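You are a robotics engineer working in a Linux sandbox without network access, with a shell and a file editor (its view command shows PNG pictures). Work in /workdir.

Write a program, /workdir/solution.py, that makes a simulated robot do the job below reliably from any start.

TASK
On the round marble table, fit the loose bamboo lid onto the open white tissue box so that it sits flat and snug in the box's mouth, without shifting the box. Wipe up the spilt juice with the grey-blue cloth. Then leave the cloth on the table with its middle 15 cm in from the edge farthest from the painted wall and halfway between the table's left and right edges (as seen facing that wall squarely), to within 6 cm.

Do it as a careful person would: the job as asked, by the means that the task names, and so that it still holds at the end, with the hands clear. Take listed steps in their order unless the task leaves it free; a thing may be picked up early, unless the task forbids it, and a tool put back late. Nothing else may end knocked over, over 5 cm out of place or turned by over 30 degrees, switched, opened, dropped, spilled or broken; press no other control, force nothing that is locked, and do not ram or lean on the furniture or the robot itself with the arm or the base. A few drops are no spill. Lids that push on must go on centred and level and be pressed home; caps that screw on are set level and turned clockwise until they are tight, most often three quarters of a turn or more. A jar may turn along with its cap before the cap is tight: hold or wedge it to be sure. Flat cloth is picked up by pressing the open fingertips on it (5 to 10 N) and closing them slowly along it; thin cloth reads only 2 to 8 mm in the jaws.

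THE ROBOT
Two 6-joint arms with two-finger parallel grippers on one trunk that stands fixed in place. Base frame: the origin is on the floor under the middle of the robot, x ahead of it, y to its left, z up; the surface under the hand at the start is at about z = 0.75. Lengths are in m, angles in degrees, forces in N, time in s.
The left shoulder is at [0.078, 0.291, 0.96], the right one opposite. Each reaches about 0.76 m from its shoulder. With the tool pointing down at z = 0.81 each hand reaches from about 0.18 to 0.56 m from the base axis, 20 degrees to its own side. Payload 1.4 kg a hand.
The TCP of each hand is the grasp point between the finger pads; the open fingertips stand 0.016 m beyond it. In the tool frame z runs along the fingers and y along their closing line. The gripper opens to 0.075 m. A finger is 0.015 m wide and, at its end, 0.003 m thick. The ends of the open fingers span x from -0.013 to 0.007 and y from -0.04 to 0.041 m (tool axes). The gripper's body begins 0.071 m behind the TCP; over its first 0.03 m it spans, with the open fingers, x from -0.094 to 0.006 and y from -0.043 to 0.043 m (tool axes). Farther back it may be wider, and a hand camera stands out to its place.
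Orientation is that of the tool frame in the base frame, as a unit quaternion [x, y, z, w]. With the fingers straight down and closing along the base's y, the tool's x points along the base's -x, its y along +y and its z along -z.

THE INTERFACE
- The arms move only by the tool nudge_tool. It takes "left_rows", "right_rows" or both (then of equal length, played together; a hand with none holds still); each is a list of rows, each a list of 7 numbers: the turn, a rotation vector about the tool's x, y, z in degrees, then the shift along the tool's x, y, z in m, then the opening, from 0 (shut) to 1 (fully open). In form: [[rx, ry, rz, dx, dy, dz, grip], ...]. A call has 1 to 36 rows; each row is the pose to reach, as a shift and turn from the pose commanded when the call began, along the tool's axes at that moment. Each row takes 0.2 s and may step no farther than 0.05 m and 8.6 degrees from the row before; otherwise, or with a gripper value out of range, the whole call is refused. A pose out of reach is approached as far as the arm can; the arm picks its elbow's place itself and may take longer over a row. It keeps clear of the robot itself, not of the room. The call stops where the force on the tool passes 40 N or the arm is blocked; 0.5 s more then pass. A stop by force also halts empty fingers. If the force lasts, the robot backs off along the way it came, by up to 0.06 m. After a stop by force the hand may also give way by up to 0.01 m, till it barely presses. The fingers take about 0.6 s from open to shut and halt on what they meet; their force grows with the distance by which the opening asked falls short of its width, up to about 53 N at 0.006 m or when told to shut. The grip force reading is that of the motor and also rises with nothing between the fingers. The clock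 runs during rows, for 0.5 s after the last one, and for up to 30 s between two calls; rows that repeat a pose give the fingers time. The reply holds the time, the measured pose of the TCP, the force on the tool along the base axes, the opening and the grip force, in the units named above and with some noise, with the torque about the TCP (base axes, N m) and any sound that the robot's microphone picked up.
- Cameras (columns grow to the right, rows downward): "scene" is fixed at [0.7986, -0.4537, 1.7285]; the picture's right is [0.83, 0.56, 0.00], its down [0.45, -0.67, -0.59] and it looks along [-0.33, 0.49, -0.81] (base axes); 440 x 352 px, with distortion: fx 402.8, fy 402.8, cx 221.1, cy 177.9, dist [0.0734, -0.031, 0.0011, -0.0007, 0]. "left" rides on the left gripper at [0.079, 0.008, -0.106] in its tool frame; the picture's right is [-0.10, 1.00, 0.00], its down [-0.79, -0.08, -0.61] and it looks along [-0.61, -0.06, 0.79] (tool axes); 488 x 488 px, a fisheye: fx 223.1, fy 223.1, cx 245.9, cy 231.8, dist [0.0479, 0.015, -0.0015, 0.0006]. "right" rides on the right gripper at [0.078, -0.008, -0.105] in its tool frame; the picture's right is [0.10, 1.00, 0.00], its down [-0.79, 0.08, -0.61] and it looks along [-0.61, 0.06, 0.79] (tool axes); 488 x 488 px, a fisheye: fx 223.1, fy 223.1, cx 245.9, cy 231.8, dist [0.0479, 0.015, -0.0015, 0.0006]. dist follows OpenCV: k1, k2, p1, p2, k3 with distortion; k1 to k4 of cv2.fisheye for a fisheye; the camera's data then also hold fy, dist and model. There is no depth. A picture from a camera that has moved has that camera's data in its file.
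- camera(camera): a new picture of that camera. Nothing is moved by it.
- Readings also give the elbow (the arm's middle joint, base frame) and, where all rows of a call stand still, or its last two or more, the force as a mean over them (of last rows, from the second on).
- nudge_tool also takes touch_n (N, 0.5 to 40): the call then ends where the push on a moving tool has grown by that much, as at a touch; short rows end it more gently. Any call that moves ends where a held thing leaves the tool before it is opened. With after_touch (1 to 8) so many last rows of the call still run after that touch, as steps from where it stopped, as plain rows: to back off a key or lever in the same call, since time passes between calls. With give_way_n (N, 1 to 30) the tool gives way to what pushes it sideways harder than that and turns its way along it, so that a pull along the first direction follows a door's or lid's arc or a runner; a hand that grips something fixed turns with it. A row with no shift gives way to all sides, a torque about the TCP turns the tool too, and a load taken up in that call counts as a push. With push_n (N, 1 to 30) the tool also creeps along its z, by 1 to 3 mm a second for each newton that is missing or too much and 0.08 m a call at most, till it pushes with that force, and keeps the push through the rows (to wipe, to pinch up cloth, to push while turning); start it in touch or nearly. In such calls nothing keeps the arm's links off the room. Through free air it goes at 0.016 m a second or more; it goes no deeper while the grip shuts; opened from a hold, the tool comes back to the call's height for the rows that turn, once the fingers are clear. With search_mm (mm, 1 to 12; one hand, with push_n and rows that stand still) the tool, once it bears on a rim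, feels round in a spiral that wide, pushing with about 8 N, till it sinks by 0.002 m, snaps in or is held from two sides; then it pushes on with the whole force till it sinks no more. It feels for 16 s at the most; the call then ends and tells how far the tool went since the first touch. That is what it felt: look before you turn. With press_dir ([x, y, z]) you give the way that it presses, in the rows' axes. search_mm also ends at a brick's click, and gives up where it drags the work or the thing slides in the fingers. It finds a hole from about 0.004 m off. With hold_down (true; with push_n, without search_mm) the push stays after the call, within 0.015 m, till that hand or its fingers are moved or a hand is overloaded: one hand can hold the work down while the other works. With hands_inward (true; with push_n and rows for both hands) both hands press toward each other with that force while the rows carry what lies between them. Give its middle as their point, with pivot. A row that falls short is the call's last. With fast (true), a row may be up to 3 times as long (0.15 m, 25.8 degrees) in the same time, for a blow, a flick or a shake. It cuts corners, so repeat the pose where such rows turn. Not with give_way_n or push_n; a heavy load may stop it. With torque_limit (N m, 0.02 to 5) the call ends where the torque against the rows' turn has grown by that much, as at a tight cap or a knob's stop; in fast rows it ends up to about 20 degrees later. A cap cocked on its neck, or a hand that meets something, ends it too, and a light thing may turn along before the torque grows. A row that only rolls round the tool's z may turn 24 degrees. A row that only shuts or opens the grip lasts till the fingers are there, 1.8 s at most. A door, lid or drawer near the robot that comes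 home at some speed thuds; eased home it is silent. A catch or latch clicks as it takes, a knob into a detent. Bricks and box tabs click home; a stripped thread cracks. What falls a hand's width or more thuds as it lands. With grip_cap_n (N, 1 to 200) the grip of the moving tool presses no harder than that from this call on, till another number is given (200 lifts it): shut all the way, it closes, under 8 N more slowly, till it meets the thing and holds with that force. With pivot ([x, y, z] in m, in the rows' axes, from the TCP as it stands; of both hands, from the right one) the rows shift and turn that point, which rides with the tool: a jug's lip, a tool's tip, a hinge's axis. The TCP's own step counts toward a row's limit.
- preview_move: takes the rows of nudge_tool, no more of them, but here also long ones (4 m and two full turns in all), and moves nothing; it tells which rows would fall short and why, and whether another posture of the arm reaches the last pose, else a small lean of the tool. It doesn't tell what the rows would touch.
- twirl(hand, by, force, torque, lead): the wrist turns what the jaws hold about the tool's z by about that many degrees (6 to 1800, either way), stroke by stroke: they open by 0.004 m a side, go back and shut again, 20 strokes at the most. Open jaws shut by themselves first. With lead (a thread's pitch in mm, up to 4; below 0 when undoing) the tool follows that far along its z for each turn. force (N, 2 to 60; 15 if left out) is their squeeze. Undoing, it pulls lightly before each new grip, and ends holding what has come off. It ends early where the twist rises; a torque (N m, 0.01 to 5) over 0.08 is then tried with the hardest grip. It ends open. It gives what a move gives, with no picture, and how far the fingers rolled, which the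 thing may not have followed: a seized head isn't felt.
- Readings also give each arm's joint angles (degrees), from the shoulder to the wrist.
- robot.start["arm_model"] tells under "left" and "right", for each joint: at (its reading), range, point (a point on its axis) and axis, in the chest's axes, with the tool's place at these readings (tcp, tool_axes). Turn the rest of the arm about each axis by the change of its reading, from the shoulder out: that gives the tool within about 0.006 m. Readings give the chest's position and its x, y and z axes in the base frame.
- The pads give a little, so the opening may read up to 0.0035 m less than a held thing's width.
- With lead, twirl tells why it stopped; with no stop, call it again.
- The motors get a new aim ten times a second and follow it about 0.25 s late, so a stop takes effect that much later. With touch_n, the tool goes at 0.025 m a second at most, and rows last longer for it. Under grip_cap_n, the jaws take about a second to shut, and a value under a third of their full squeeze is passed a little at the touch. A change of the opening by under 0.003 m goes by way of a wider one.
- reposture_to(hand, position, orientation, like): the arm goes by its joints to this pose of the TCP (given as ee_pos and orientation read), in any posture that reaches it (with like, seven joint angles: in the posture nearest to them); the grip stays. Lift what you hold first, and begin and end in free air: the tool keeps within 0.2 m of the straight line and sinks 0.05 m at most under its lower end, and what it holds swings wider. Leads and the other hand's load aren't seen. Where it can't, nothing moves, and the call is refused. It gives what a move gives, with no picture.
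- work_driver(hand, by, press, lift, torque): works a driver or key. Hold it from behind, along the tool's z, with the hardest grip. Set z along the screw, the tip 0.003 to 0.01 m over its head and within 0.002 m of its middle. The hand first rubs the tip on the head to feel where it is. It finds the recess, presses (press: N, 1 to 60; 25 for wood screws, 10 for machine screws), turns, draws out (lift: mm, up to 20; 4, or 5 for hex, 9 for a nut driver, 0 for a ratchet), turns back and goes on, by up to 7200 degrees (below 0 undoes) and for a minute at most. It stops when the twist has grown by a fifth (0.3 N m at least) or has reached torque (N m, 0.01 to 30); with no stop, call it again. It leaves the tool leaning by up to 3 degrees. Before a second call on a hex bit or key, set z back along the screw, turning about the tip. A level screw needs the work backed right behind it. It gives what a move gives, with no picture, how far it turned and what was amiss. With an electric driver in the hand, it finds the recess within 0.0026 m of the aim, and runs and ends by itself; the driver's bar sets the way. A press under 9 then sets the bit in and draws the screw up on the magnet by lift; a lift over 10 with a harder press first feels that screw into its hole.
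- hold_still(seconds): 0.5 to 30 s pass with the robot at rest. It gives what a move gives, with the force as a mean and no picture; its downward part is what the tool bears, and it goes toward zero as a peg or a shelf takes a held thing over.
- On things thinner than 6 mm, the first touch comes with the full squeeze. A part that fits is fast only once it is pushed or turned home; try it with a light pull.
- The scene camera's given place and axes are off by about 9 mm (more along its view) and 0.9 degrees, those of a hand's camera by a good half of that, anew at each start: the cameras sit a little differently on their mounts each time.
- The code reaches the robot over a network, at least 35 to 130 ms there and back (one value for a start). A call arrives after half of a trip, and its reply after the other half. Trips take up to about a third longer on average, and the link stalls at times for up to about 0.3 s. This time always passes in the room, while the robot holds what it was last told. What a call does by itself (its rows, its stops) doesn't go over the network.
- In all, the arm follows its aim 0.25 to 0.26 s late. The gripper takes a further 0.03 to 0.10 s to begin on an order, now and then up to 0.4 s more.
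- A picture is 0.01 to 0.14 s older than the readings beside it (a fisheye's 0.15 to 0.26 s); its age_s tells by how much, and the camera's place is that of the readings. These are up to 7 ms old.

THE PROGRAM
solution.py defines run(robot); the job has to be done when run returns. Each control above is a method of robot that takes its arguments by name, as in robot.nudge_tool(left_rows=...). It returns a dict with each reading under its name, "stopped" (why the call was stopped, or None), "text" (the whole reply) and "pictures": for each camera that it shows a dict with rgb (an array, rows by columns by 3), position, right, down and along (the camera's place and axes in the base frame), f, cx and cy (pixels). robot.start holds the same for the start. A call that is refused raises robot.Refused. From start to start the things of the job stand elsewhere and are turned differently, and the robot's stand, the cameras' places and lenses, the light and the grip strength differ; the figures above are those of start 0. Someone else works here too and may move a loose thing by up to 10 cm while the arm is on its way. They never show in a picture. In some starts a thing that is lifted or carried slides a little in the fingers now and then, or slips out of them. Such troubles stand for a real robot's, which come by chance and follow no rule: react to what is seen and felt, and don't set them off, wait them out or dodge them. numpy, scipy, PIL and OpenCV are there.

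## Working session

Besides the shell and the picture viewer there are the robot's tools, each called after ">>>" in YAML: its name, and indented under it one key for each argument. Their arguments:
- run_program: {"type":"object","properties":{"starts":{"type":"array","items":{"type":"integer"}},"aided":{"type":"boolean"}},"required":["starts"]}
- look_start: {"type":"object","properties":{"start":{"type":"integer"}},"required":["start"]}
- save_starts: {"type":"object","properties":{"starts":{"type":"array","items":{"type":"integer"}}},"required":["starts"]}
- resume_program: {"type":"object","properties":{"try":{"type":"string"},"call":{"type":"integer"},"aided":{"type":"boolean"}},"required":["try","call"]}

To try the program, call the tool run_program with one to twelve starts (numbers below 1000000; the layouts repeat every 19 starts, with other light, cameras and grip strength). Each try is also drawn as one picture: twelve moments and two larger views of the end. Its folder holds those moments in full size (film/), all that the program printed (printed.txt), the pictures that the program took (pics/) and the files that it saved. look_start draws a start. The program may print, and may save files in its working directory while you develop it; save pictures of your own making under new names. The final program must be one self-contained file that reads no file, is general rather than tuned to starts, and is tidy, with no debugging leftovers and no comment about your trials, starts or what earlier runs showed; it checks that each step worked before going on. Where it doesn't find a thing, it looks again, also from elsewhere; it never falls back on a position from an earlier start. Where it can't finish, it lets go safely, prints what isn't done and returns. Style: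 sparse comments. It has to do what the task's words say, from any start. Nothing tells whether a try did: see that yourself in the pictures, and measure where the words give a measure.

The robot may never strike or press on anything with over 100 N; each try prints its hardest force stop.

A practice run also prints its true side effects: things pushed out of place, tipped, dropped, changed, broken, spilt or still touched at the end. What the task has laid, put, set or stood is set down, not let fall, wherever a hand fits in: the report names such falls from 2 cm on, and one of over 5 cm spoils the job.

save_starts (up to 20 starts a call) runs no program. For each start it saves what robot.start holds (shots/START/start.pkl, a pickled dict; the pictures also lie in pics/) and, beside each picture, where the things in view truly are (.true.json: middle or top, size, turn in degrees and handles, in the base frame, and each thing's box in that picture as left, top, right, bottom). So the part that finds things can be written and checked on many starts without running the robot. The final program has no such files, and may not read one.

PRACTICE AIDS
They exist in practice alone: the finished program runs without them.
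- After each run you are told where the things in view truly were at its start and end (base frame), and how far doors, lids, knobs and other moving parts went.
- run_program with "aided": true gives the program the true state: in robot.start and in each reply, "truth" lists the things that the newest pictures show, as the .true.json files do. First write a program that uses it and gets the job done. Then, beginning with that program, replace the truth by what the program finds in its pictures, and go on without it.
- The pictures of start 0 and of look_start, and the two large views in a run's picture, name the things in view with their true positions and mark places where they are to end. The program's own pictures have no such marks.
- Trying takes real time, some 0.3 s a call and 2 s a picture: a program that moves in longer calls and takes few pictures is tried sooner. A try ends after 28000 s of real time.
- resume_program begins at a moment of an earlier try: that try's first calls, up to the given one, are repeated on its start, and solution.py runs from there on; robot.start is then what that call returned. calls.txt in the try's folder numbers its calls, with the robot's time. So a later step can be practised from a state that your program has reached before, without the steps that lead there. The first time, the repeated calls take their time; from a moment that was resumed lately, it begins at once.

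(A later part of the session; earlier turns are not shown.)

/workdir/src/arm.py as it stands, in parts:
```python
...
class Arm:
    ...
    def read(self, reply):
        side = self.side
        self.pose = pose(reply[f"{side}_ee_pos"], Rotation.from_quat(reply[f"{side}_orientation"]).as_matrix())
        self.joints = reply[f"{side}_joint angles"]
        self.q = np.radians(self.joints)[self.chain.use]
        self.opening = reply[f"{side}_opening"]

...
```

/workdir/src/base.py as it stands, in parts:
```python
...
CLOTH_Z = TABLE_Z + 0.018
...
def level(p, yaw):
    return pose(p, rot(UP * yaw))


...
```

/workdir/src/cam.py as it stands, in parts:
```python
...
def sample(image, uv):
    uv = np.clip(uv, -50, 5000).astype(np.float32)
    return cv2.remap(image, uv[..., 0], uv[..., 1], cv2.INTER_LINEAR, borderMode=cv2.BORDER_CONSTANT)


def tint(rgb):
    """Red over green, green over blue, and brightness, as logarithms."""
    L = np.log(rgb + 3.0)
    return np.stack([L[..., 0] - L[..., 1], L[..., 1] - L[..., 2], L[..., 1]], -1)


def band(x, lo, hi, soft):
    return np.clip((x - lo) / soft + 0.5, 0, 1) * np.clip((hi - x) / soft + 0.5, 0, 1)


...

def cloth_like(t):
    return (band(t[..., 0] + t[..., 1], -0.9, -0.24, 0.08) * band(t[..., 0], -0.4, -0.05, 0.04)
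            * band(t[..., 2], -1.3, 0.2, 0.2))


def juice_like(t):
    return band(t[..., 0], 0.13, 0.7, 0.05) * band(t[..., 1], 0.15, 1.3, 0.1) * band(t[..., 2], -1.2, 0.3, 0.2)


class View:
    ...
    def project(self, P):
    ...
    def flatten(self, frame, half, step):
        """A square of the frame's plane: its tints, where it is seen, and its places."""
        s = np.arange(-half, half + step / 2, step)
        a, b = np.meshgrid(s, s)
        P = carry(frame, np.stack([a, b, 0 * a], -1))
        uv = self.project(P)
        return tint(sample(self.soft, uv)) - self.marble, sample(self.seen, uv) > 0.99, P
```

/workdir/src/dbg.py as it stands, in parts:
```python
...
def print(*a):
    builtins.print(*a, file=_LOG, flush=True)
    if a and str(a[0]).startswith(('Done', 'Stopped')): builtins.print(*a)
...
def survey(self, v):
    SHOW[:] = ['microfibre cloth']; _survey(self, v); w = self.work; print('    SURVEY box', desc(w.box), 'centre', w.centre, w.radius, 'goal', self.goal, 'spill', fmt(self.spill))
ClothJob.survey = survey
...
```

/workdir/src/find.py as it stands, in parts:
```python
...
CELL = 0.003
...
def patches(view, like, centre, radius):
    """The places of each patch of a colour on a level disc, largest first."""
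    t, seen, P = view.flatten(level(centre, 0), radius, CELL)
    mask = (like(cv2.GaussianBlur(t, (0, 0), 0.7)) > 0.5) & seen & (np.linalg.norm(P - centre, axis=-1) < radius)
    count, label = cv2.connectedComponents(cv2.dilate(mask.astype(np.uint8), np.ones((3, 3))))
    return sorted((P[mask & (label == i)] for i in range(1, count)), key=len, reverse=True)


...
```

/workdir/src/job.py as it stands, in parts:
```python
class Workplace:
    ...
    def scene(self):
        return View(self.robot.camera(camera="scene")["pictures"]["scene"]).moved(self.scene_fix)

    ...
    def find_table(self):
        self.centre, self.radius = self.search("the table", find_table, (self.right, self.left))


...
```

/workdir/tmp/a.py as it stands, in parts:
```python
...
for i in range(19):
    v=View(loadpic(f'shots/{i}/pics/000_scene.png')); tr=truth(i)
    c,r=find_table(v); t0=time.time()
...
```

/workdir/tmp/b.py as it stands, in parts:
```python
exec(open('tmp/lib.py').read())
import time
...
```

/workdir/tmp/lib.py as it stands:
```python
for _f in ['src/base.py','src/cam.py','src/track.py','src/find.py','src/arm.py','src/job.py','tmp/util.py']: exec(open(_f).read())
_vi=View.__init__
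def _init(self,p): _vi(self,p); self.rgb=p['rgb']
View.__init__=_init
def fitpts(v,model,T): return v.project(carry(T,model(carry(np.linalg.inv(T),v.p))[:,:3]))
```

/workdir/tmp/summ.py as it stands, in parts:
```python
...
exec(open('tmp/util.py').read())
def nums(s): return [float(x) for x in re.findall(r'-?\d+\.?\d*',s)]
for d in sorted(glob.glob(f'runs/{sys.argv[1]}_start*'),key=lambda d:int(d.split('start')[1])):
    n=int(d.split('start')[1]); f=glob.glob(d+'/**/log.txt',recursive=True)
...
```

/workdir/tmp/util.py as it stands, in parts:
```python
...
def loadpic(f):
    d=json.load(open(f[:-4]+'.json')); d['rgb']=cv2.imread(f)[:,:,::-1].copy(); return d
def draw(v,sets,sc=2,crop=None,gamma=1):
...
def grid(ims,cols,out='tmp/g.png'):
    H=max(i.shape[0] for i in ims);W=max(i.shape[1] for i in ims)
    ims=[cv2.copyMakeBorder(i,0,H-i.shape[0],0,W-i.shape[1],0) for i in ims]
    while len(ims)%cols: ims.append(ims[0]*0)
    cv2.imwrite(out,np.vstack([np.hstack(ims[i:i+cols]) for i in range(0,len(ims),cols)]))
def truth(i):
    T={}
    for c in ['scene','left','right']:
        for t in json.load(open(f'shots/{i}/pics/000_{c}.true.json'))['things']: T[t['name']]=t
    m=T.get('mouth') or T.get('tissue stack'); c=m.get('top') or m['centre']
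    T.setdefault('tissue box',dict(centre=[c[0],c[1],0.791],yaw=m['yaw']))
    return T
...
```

```bash
cd /workdir; grep -h "stopped in\|out of reach" runs/017_*/log.txt | cut -c1-330; echo; sed -n '/SURVEY/,$p' runs/017_start1/log.txt | grep -v " n r \[.*op 0.0[0-9]* *$" | cut -c1-200 | head -70; python - <<'E'
exec(open('tmp/lib.py').read())
ims=[]
for n in (0,1,5,10,13,8):
    f=sorted(glob.glob(f'runs/017_start{n}/pics/*scene.png'))[-1]; v=View(loadpic(f)); c,r=find_table(v)
    p=patches(v,cloth_like,np.r_[c[:2],CLOTH_Z],r+.03)[0]; u=v.project(p.mean(0))
    cr=(u[0]-60,u[1]-50,u[0]+60,u[1]+50)
    ims+= [draw(v,[],3,cr,.6),draw(v,[(v.project(p[::3]),(0,255,0))],3,cr,.6)]
grid(ims,4)
E
```

```text
#23 t32 n l [0.4911 0.3207 0.9037] F [0.4, 0.9, 0.2] op 0.0001 stopped in row 9 (left hand): the held thing left the tool; the commanded pose is now the measured one stopped in row 9 (left hand): the held thing left the tool; the commanded pose is now the measured one
#37 t52 n l [0.644  0.1948 0.8683] F [4.1, 0.0, -2.0] op 0.046  left hand out of reach, approached as far as the arm can: row 4 (row 4: the arm can't take that pose from this posture; short by 0.008 m and 0.0 degrees)
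#76 t104 n r [0.3372 0.0586 0.7788] F [1.09, 0.25, 5.81] op 0.0152 stopped in row 2 (right hand): the held thing left the tool; the commanded pose is now the measured one stopped in row 2 (right hand): the held thing left the tool; the commanded pose is now the measured one
#114 t190 n r [ 0.3841 -0.0868  0.7831] F [-0.53, -1.1, 6.81] op 0.0154 stopped in row 2 (right hand): the held thing left the tool; the commanded pose is now the measured one stopped in row 2 (right hand): the held thing left the tool; the commanded pose is now the measured one
#71 t107 n r [0.2966 0.0132 0.7779] F [0.32, -0.49, 7.76] op 0.0283 stopped in row 2 (right hand): the held thing left the tool; the commanded pose is now the measured one stopped in row 2 (right hand): the held thing left the tool; the commanded pose is now the measured one
#69 t92 n r [ 0.2994 -0.0526  0.7779] F [-0.65, -1.04, 10.75] op 0.0159 stopped in row 2 (right hand): the held thing left the tool; the commanded pose is now the measured one stopped in row 2 (right hand): the held thing left the tool; the commanded pose is now the measured one

    SURVEY box [625.8 149.3 832. ] yaw -43.05 tilt [ 0. -0.] centre [0.5642 0.0699 0.75  ] 0.40091506493671053 goal [ 0.3899 -0.1106  0.75  ] spill n=685 [ 0.433 -0.183  0.75 ]
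#65 look scene micro [0.338, 0.052, 0.757] yNone tNone 0.778
    find_cloth [0.3464 0.0431 0.768 ]
#67 look right micro [0.338, 0.052, 0.757] yNone tNone 0.778
    find_cloth [0.3389 0.0536 0.768 ]
#69 look right micro [0.338, 0.052, 0.757] yNone tNone 0.778
    find_cloth [0.3348 0.0561 0.768 ]
#76 t104 n r [0.3372 0.0586 0.7788] F [1.09, 0.25, 5.81] op 0.0152 stopped in row 2 (right hand): the held thing left the tool; the commanded pose is now the measured one stopped in row 2 (right hand)
    take None
#88 look scene micro [0.399, 0.007, 0.767] yNone tNone 0.811
    juice_left []
#97 look scene micro [0.399, 0.007, 0.767] yNone tNone 0.811
    juice_left []
#104 t169 r r [ 0.3909 -0.1148  0.9129] F [1.8, -0.1, 0.3] op 0.0749  
#106 look scene micro [0.387, -0.08, 0.765] yNone tNone 0.792
    find_cloth [ 0.4151 -0.0717  0.768 ]
#109 look scene micro [0.387, -0.08, 0.765] yNone tNone 0.792
    find_cloth [ 0.4148 -0.0719  0.768 ]
#111 look right micro [0.387, -0.08, 0.765] yNone tNone 0.792
    find_cloth [ 0.4195 -0.0608  0.768 ]
#113 look right micro [0.387, -0.08, 0.765] yNone tNone 0.792
    find_cloth [ 0.4183 -0.06    0.768 ]
    take None
#130 look scene micro [0.347, -0.144, 0.765] yNone tNone 0.792
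    find_cloth [ 0.3796 -0.1461  0.768 ]
#133 look scene micro [0.347, -0.144, 0.765] yNone tNone 0.792
    find_cloth [ 0.3803 -0.1457  0.768 ]
#135 look right micro [0.347, -0.144, 0.765] yNone tNone 0.792
    find_cloth [ 0.3957 -0.1371  0.768 ]
#137 look right micro [0.347, -0.144, 0.765] yNone tNone 0.792
    find_cloth [ 0.391  -0.1377  0.768 ]
    take None
#155 look scene micro [0.343, -0.123, 0.768] yNone tNone 0.794
    find_cloth [ 0.3698 -0.1192  0.768 ]
Done: the lid is seated, the juice is gone and the cloth lies 2.2 cm from its place.
END
```

View /workdir/tmp/g.png

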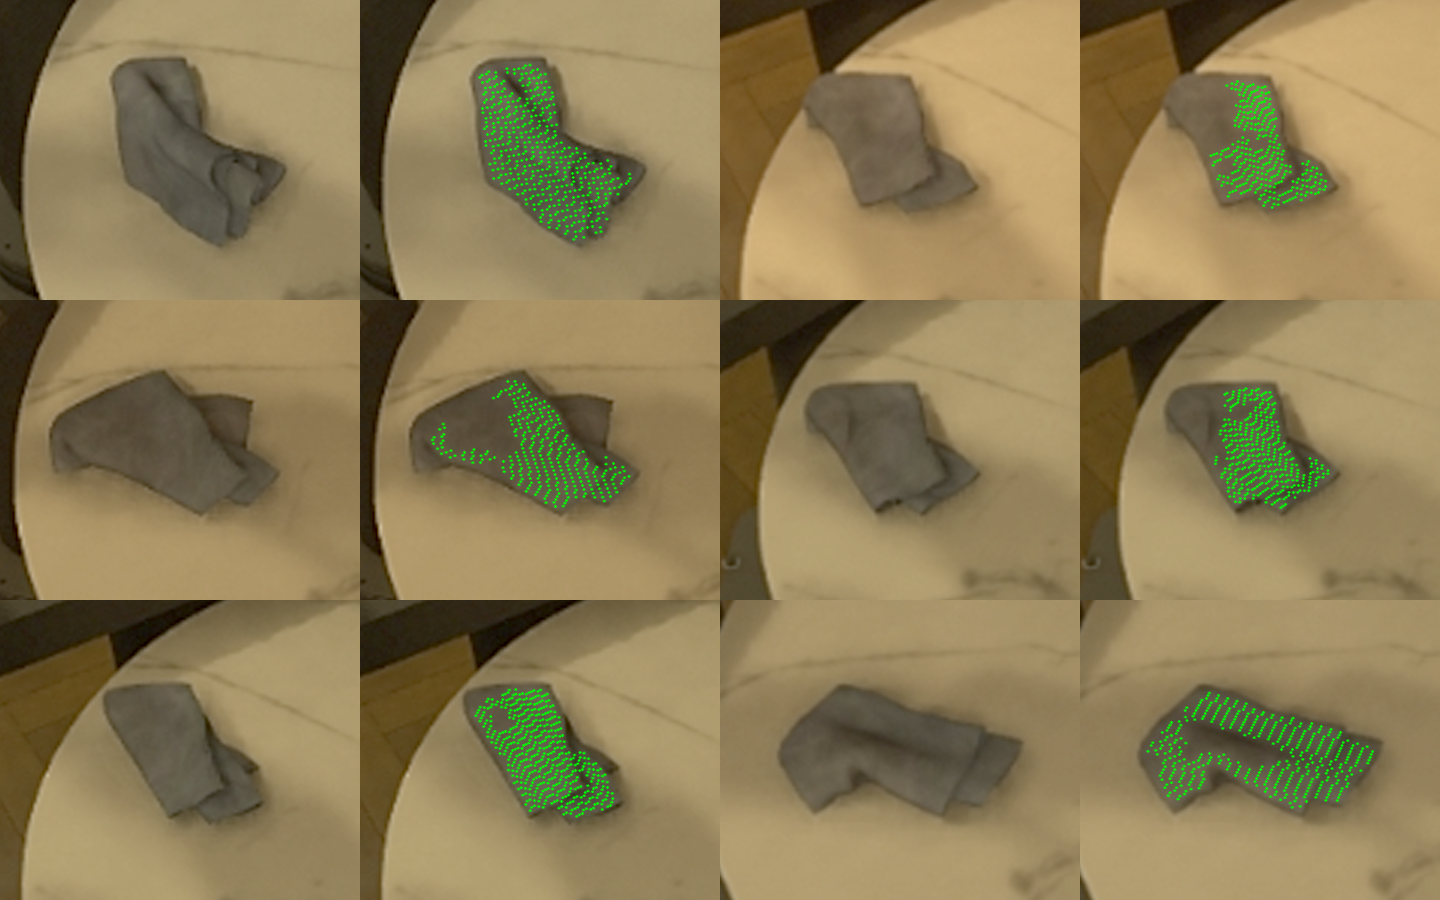

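```bash
cd /workdir; python - <<'E'
exec(open('tmp/lib.py').read())
ims=[]
fs=[sorted(glob.glob(f'runs/017_start{n}/pics/*scene.png'))[-1] for n in (1,5,10,8)]+[sorted(glob.glob(f'runs/017_start{n}/pics/*right.png'))[-2] for n in (1,5)]
for f,n in zip(fs,(1,5,10,8,1,5)):
    v=View(loadpic(f)); c=np.array(truth(n)['round marble table']['top'])+[-.179,-.179,.018]
    t,seen,P=v.flatten(level(c,0),.19,CELL/2)
    ims.append(sample(v.soft,v.project(P))[:,:,::-1].astype(np.uint8))
    for k,(lo,hi) in enumerate([(-.3,.3),(-.4,.4),(-1.2,.3)]):
        ims.append(cv2.applyColorMap(np.uint8(np.clip((t[...,k]-lo)/(hi-lo),0,1)*255),cv2.COLORMAP_TURBO))
grid(ims,4)
E
```

```text
(no output)
```

View /workdir/tmp/g.png

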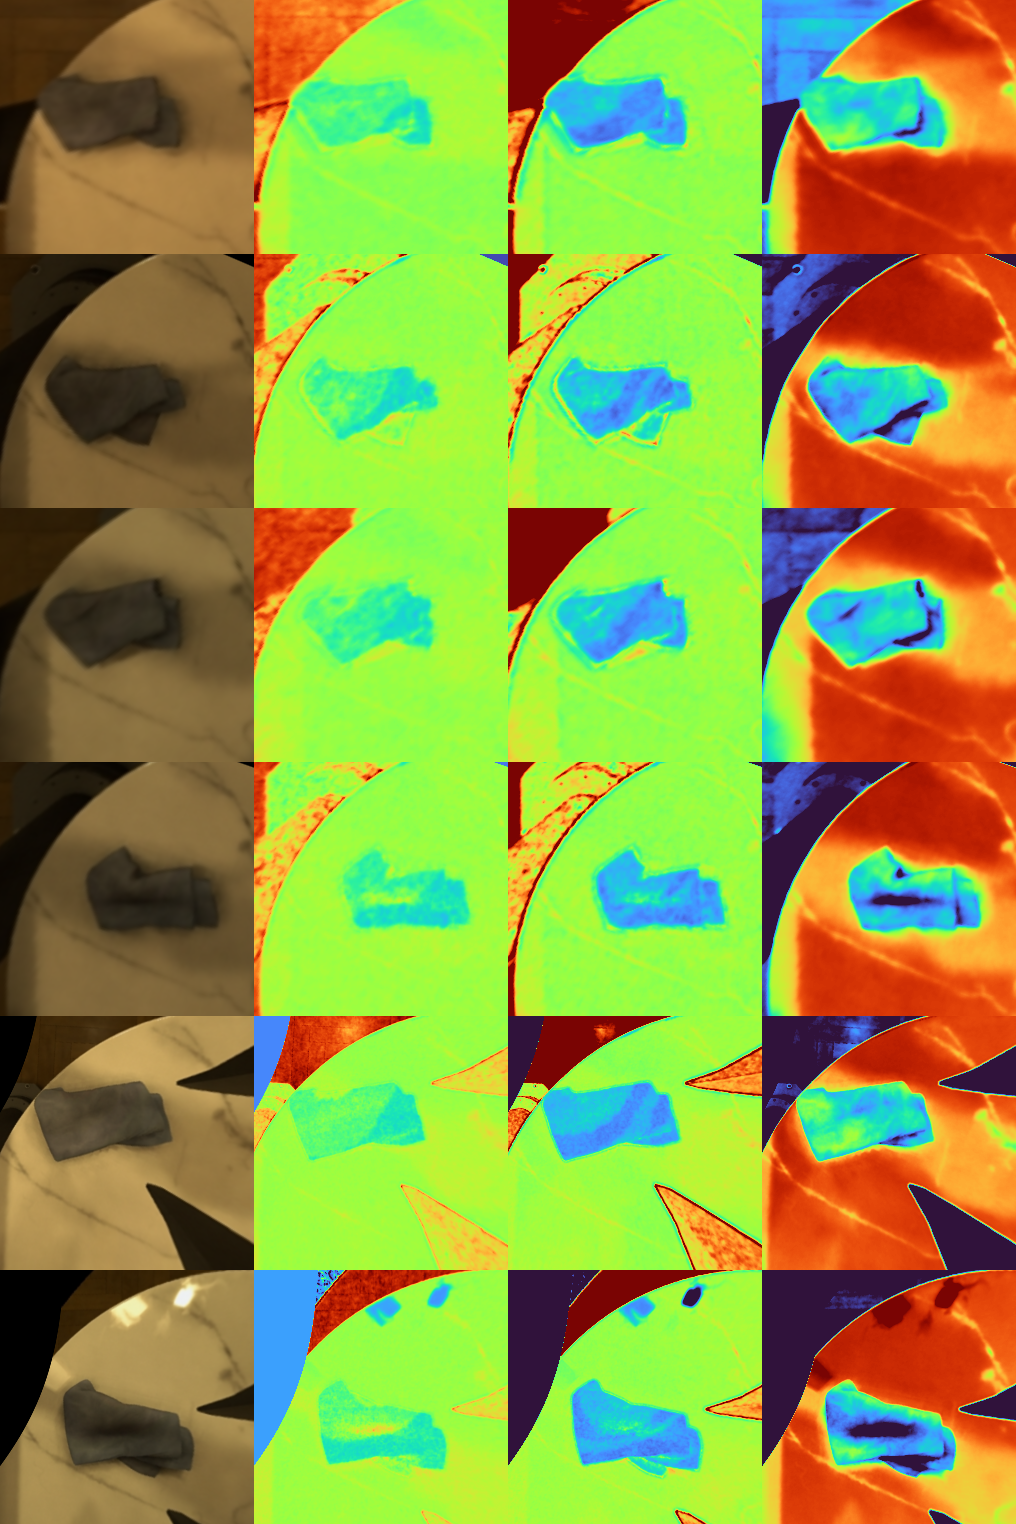

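```bash
cd /workdir; python - <<'E'
s=open('src/cam.py').read()
old=s[s.index('def cloth_like'):s.index('def juice_like')]
s=s.replace(old,'''def cloth_like(t):
    """Bluer and darker than the marble, also where juice has stained it."""
    return (band(t[..., 1] + 0.15 * t[..., 2], -0.8, -0.16, 0.06) * band(t[..., 0], -0.4, 0.1, 0.04)
            * band(t[..., 2], -1.6, -0.12, 0.1))


''')
open('src/cam.py','w').write(s)
E
cat > tmp/b.py <<'E'
exec(open('tmp/lib.py').read())
import re
def nums(s): return [float(x) for x in re.findall(r'-?\d+\.?\d*',s)]
ims=[]
for i in range(19):
    v=View(loadpic(f'shots/{i}/pics/000_scene.png')); tr=truth(i); c,r=find_table(v)
    P=patches(v,cloth_like,np.r_[c[:2],CLOTH_Z],r+.03)
    print(i,[len(p) for p in P[:3]],((P[0].mean(0)-tr['microfibre cloth']['centre']-(c-tr['round marble table']['top']))[:2]*1000).round())
for d in sorted(glob.glob('runs/017_start*')):
    n=int(d.split('start')[1]); L=open(d+'/log.txt').read().split('\n')
    looks=[(i,l) for i,l in enumerate(L) if ' look ' in l]
    pics=sorted(glob.glob(d+'/pics/*.png'))[3:]
    assert len(pics)==len(looks),(len(pics),len(looks))
    out=[]
    for (i,l),f in zip(looks,pics):
        if 'find_cloth' not in L[i+1]: continue
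        t=np.array(nums(l.split('micro')[1])[:3]); v=View(loadpic(f)); e=0
        if not v.fisheye: c,r=find_table(v); e=c-truth(n)['round marble table']['top']; P=patches(v,cloth_like,np.r_[c[:2],CLOTH_Z],r+.03)
        else: P=patches(v,cloth_like,np.r_[t[:2],CLOTH_Z],.25)
        out.append(f"{f[-9]}{len(P[0])}/{len(P[1]) if len(P)>1 else 0}{((P[0].mean(0)-t-e)[:2]*1000).round().astype(int)}")
    print(n,*out)
    u=v.project(P[0].mean(0)); ims.append(draw(v,[(v.project(P[0][::3]),(0,255,0))],3,(u[0]-60,u[1]-50,u[0]+60,u[1]+50),.6))
grid(ims,4)
E
python tmp/b.py
```

```text
0 [3141, 45, 41] [15. -1.]
1 [3170, 31] [14. -5.]
2 [3339, 22, 7] [11. -2.]
3 [3388, 106, 7] [11.  2.]
4 [3576, 28, 19] [ 5. -9.]
5 [3138, 52, 3] [13. -2.]
6 [3342, 34, 1] [11. -7.]
7 [3381, 62, 13] [ 9. -4.]
8 [3163, 60, 12] [11. -3.]
9 [3261, 43, 13] [13. -0.]
10 [3274, 24, 10] [10.  1.]
11 [3079, 16, 2] [13. -2.]
12 [3369, 22, 12] [10. -4.]
13 [3409, 48, 31] [11. -4.]
14 [3560, 77, 25] [6. 2.]
15 [3316, 91, 3] [10.  0.]
16 [3181, 54, 13] [11. -4.]
17 [3543, 70, 28] [4. 2.]
18 [3760, 127, 48] [-0. -6.]
0 s3114/44[14 -1] r2821/252[ 6 -6] r4641/3[ 72 -15] s1990/44[15  5] s1992/46[15  4] r1837/249[12  0] r1815/467[17 -4] s1738/52[9 3]
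1 s3184/31[13 -4] r3148/20[2 2] r3451/21[ 8 19] s1850/30[7 3] s1843/33[7 3] r1945/9[5 4] r2015/106[6 5] s1956/28[7 1] s1961/28[7 2] r1939/13[3 2] r1935/148[6 3] s1992/30[4 1]
10 s3300/29[10  0] r2916/226[10 11] r2833/11[ 6 15] s1925/26[3 9] s1927/32[3 9] r1882/4[12 11] r1801/10[ 8 11] s1937/27[3 7]
12 s3355/24[11 -5] r3018/28[-5 -1] r2819/4[-7  1] s2023/25[2 2]
13 s3408/92[10 -4] r3110/128[-2 13] r3358/86[ 4 21] s1908/71[8 3] s1907/93[7 2] r1899/41[ 7 16] r1914/97[ 6 13] s1856/99[7 1]
2 s3315/10[ 9 -2] r3019/116[-4 -7] r5024/11[63 10] s1919/7[10  2] s1918/18[11  2] r1900/87[-5  0] r2149/433[18 -9] s1855/12[11  3]
3 s3400/103[10  2] r2949/9[-3 -3] r2739/17[-5 -1] s1948/94[-5  8]
4 s3543/25[  5 -10] r3185/211[-17  -2] r2975/218[-16  -2] s2205/43[ 2 -1]
5 s3130/51[13 -3] r3156/17[ 7 20] r3085/42[ 3 20] s1879/53[2 5] s1872/54[2 5] r2033/0[ 9 19] r2023/83[ 7 18] s1925/54[10  4]
7 s3378/61[ 8 -5] r3163/127[6 8] r4044/15[32 15] s1991/68[0 2]
8 s3170/59[11 -3] r3188/73[-4 -7] r3387/15[ 4 11] s1912/59[2 8]
9 s3244/45[12  0] r3148/24[1 5] r3062/80[-4  8] s2389/43[6 3]
```

View /workdir/tmp/g.png

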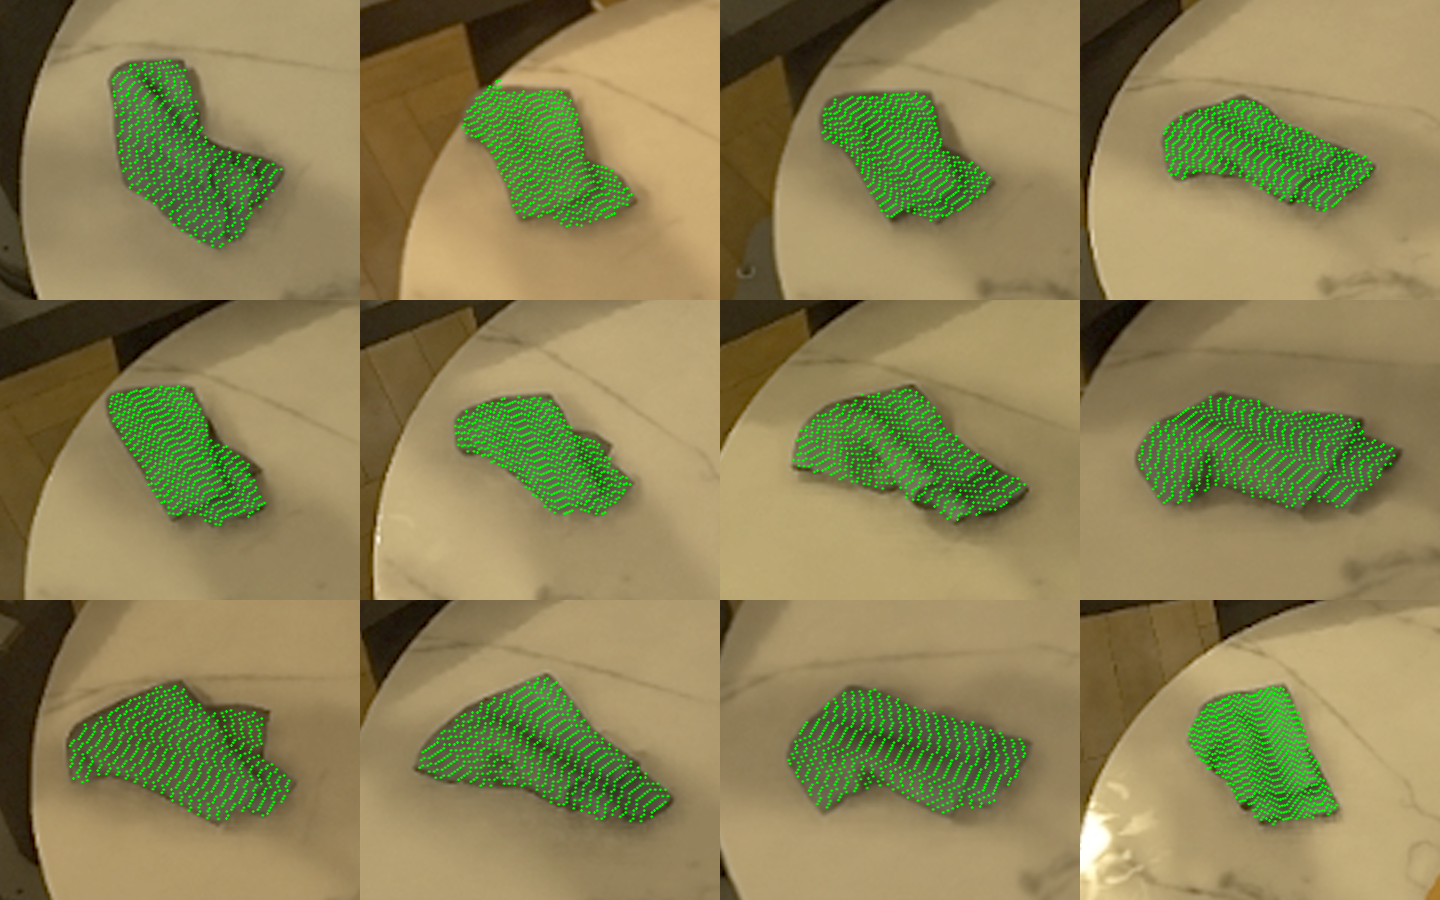

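```bash
cd /workdir; cat > tmp/c.py <<'E'
exec(open('tmp/lib.py').read())
import re
def nums(s): return [float(x) for x in re.findall(r'-?\d+\.?\d*',s)]
ims=[]
for n in (0,2,7):
    d=f'runs/017_start{n}'; L=open(d+'/log.txt').read().split('\n')
    looks=[(i,l) for i,l in enumerate(L) if ' look ' in l]
    pics=sorted(glob.glob(d+'/pics/*.png'))[3:]
    k=[(l,f) for (i,l),f in zip(looks,pics) if 'find_cloth' in L[i+1] and 'right' in f][1]
    t=np.array(nums(k[0].split('micro')[1])[:3]); v=View(loadpic(k[1]))
    P=patches(v,cloth_like,np.r_[t[:2],CLOTH_Z],.25)
    ims.append(draw(v,[(v.project(P[0][::3]),(0,255,0))],1,None,.6))
    T=tint(v.soft)-v.marble
    ims.append(cv2.applyColorMap(np.uint8(np.clip((T[...,1]+.15*T[...,2]+.4)/.8,0,1)*255),cv2.COLORMAP_TURBO))
    ims.append(cv2.applyColorMap(np.uint8(np.clip((T[...,2]+2)/2,0,1)*255),cv2.COLORMAP_TURBO)); print(v.marble)
grid(ims,3)
E
python tmp/c.py
```

```text
[0.1773 0.516  5.087 ]
[0.1552 0.4998 4.9687]
[0.1025 0.486  5.026 ]
```

View /workdir/tmp/g.png

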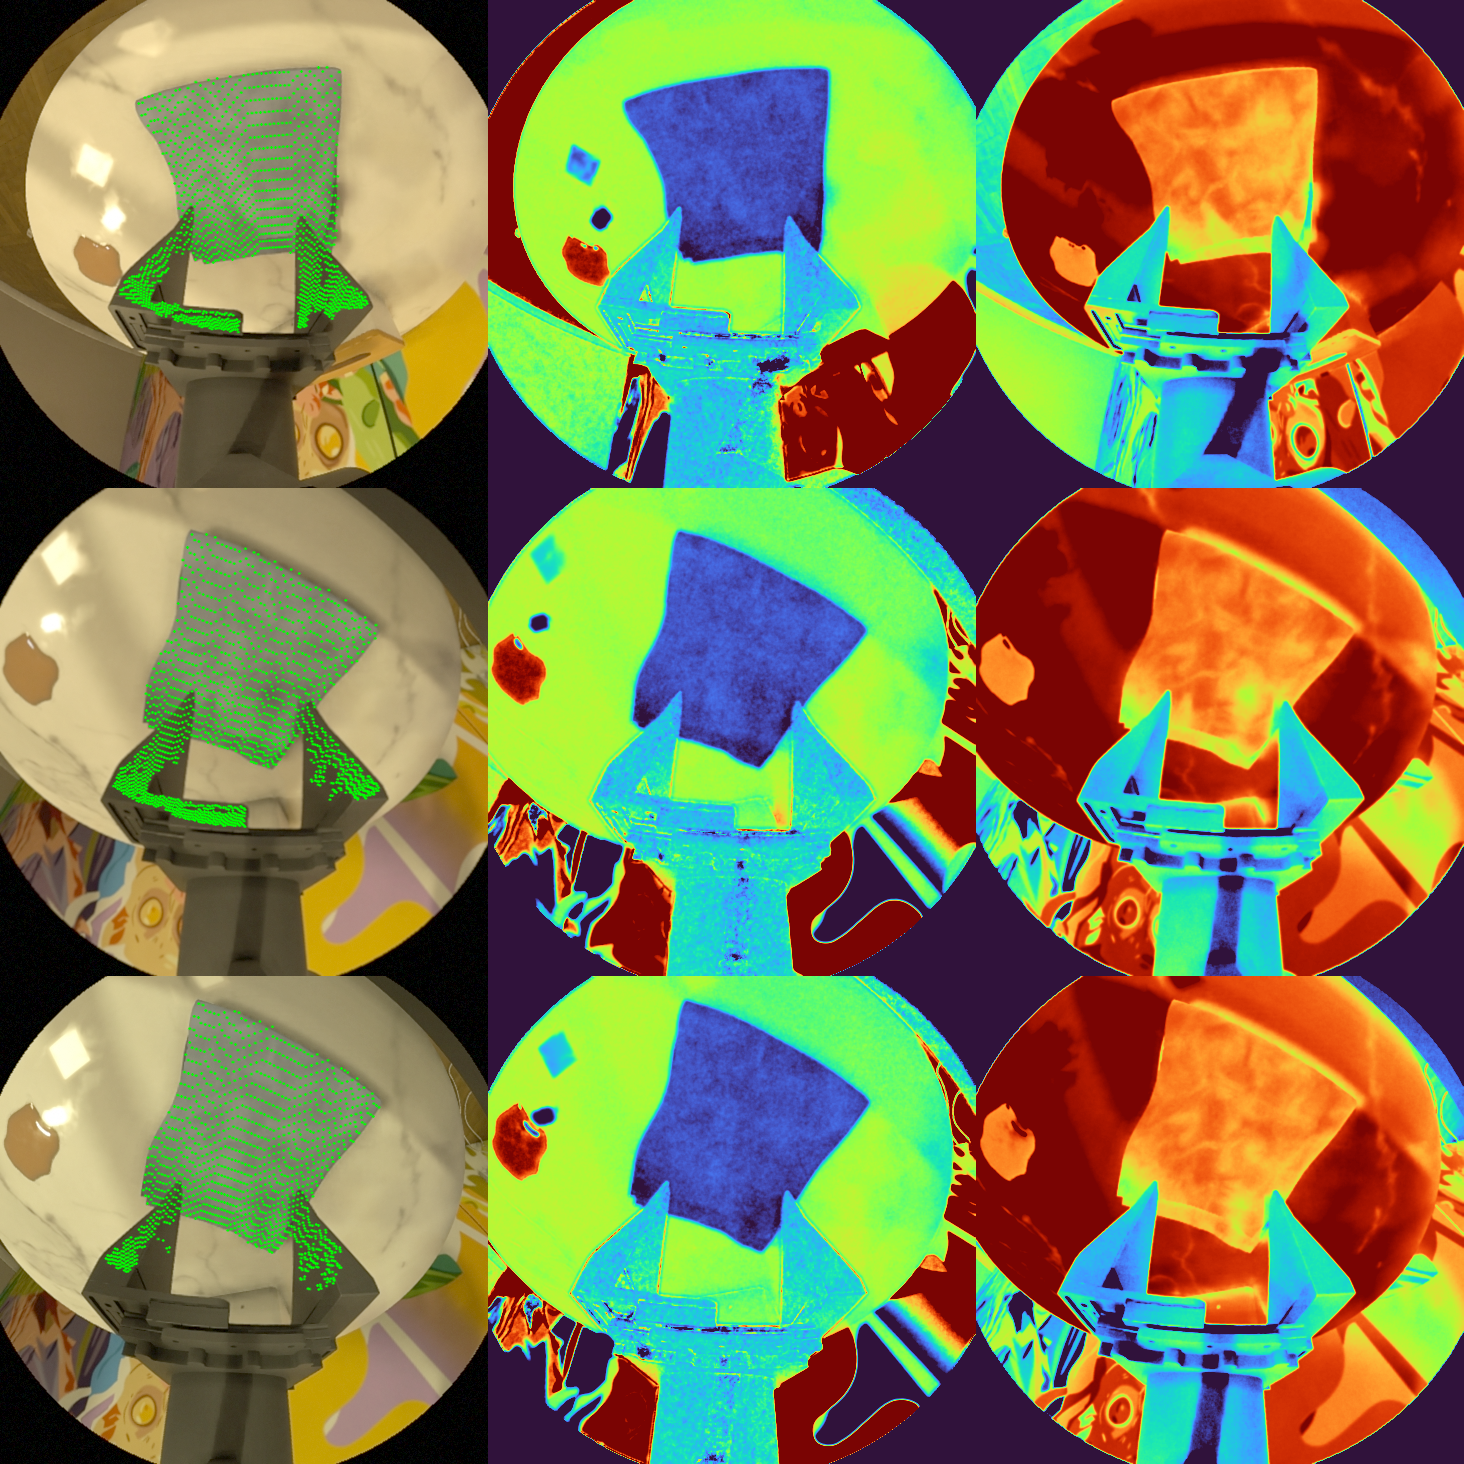

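```bash
cd /workdir; python - <<'E'
s=open('src/cam.py').read()
s=s.replace("0.15 * t[..., 2], -0.8, -0.16, 0.06) * band(t[..., 0], -0.4, 0.1, 0.04)\n            * band(t[..., 2], -1.6, -0.12, 0.1))","0.15 * np.maximum(t[..., 2], -0.6), -0.8, -0.16, 0.06)\n            * band(t[..., 0], -0.4, 0.1, 0.04) * band(t[..., 2], -1.4, -0.12, 0.1))")
open('src/cam.py','w').write(s)
E
python tmp/b.py | tail -12; cp tmp/g.png tmp/g1.png; for n in 0 1 2 3 4 5 7 8 9 10 12 13; do echo -n "$n: "; grep -B1 "    take" runs/017_start$n/log.txt | grep -o "op [0-9.]*" | tr '\n' ' '; echo; done
cat > tmp/c.py <<'E'
exec(open('tmp/lib.py').read())
import re
def nums(s): return [float(x) for x in re.findall(r'-?\d+\.?\d*',s)]
ims=[]
for d in sorted(glob.glob(f'runs/{sys.argv[1]}_start*'))[:12]:
    L=open(d+'/log.txt').read().split('\n')
    looks=[(i,l) for i,l in enumerate(L) if ' look ' in l]
    pics=sorted(glob.glob(d+'/pics/*.png'))[3:]
    k=[f for (i,l),f in zip(looks,pics) if 'juice_left' in L[i+1]]
    if not k: continue
    v0=View(loadpic(d+'/pics/000_scene.png')); c,r=find_table(v0); m=patches(v0,juice_like,c,r-.015)[0].mean(0)
    for f in [d+'/pics/000_scene.png',k[0],k[-1]]:
        v=View(loadpic(f)); t,seen,P=v.flatten(level(m,0),.11,.0011)
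        a=sample(v.soft,v.project(P))[:,:,::-1]; a=np.uint8(np.clip(a/np.median(a,(0,1))*190,0,255))
        if 'pics/000' in f: ims.append(a); continue
        if f==k[-1]: ims.append(a)
        ims.append(cv2.applyColorMap(np.uint8(np.clip((t[...,0]+t[...,1]+.1)/.4,0,1)*255),cv2.COLORMAP_TURBO))
grid(ims,8)
E
python tmp/c.py 017
```

```text
0 s3111/44[14 -1] r2820/0[ 6 -6] r2492/3[ 0 -5] s1963/43[14  5] s1960/45[14  4] r1758/0[10 -1] r1646/3[10 -1] s1682/46[8 2]
1 s3179/15[13 -4] r3148/0[2 2] r3010/4[-1  5] s1813/17[7 4] s1806/19[7 4] r1933/0[5 4] r1986/2[5 5] s1891/17[6 1] s1900/19[6 1] r1930/0[3 2] r1924/0[5 3] s1956/18[3 1]
10 s3297/25[10  0] r2907/0[10 11] r2707/4[ 4 13] s1867/22[ 2 10] s1870/26[2 9] r1870/0[11 11] r1777/3[ 7 11] s1864/22[3 7]
12 s3320/22[10 -5] r3016/0[-5 -1] r2751/4[-8  1] s1981/22[2 2]
13 s3393/13[10 -4] r3098/0[-2 13] r2944/5[-4 12] s1841/13[7 3] s1859/15[7 3] r1889/0[ 7 16] r1889/4[ 5 13] s1785/14[7 0]
2 s3310/5[ 9 -2] r3014/0[-4 -7] r2675/3[-7 -7] s1896/4[10  2] s1892/5[10  2] r1891/0[-5 -1] r1836/6[-2  0] s1795/5[10  2]
3 s3362/22[10  2] r2929/0[-2 -3] r2654/5[-6 -2] s1875/22[-7  7]
4 s3491/9[  5 -10] r3157/0[-16  -2] r2871/4[-17  -3] s2143/8[ 1 -1]
5 s3104/50[13 -3] r3153/0[ 6 20] r3001/4[ 1 19] s1783/52[2 4] s1783/53[2 4] r1895/0[ 8 18] r1863/1[ 6 16] s1805/53[10  2]
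7 s3368/20[ 8 -5] r3157/0[6 7] r3028/5[2 8] s1946/25[-2  2]
8 s3160/59[11 -3] r3185/0[-4 -7] r2994/4[-5 -5] s1861/57[2 9]
9 s3232/36[12 -1] r3141/0[1 5] r2885/6[-7  6] s2346/16[5 3]
0: op 0.0098 op 0.0114 
1: op 0.0099 op 0.014 op 0.0165 
2: op 0.0115 op 0.0127 
3: op 0.0111 
4: op 0.0114 
5: op 0.0113 op 0.0087 
7: op 0.0102 
8: op 0.0112 
9: op 0.0095 
10: op 0.0113 op 0.0081 
12: op 0.0106 
13: op 0.0108 op 0.013 
```

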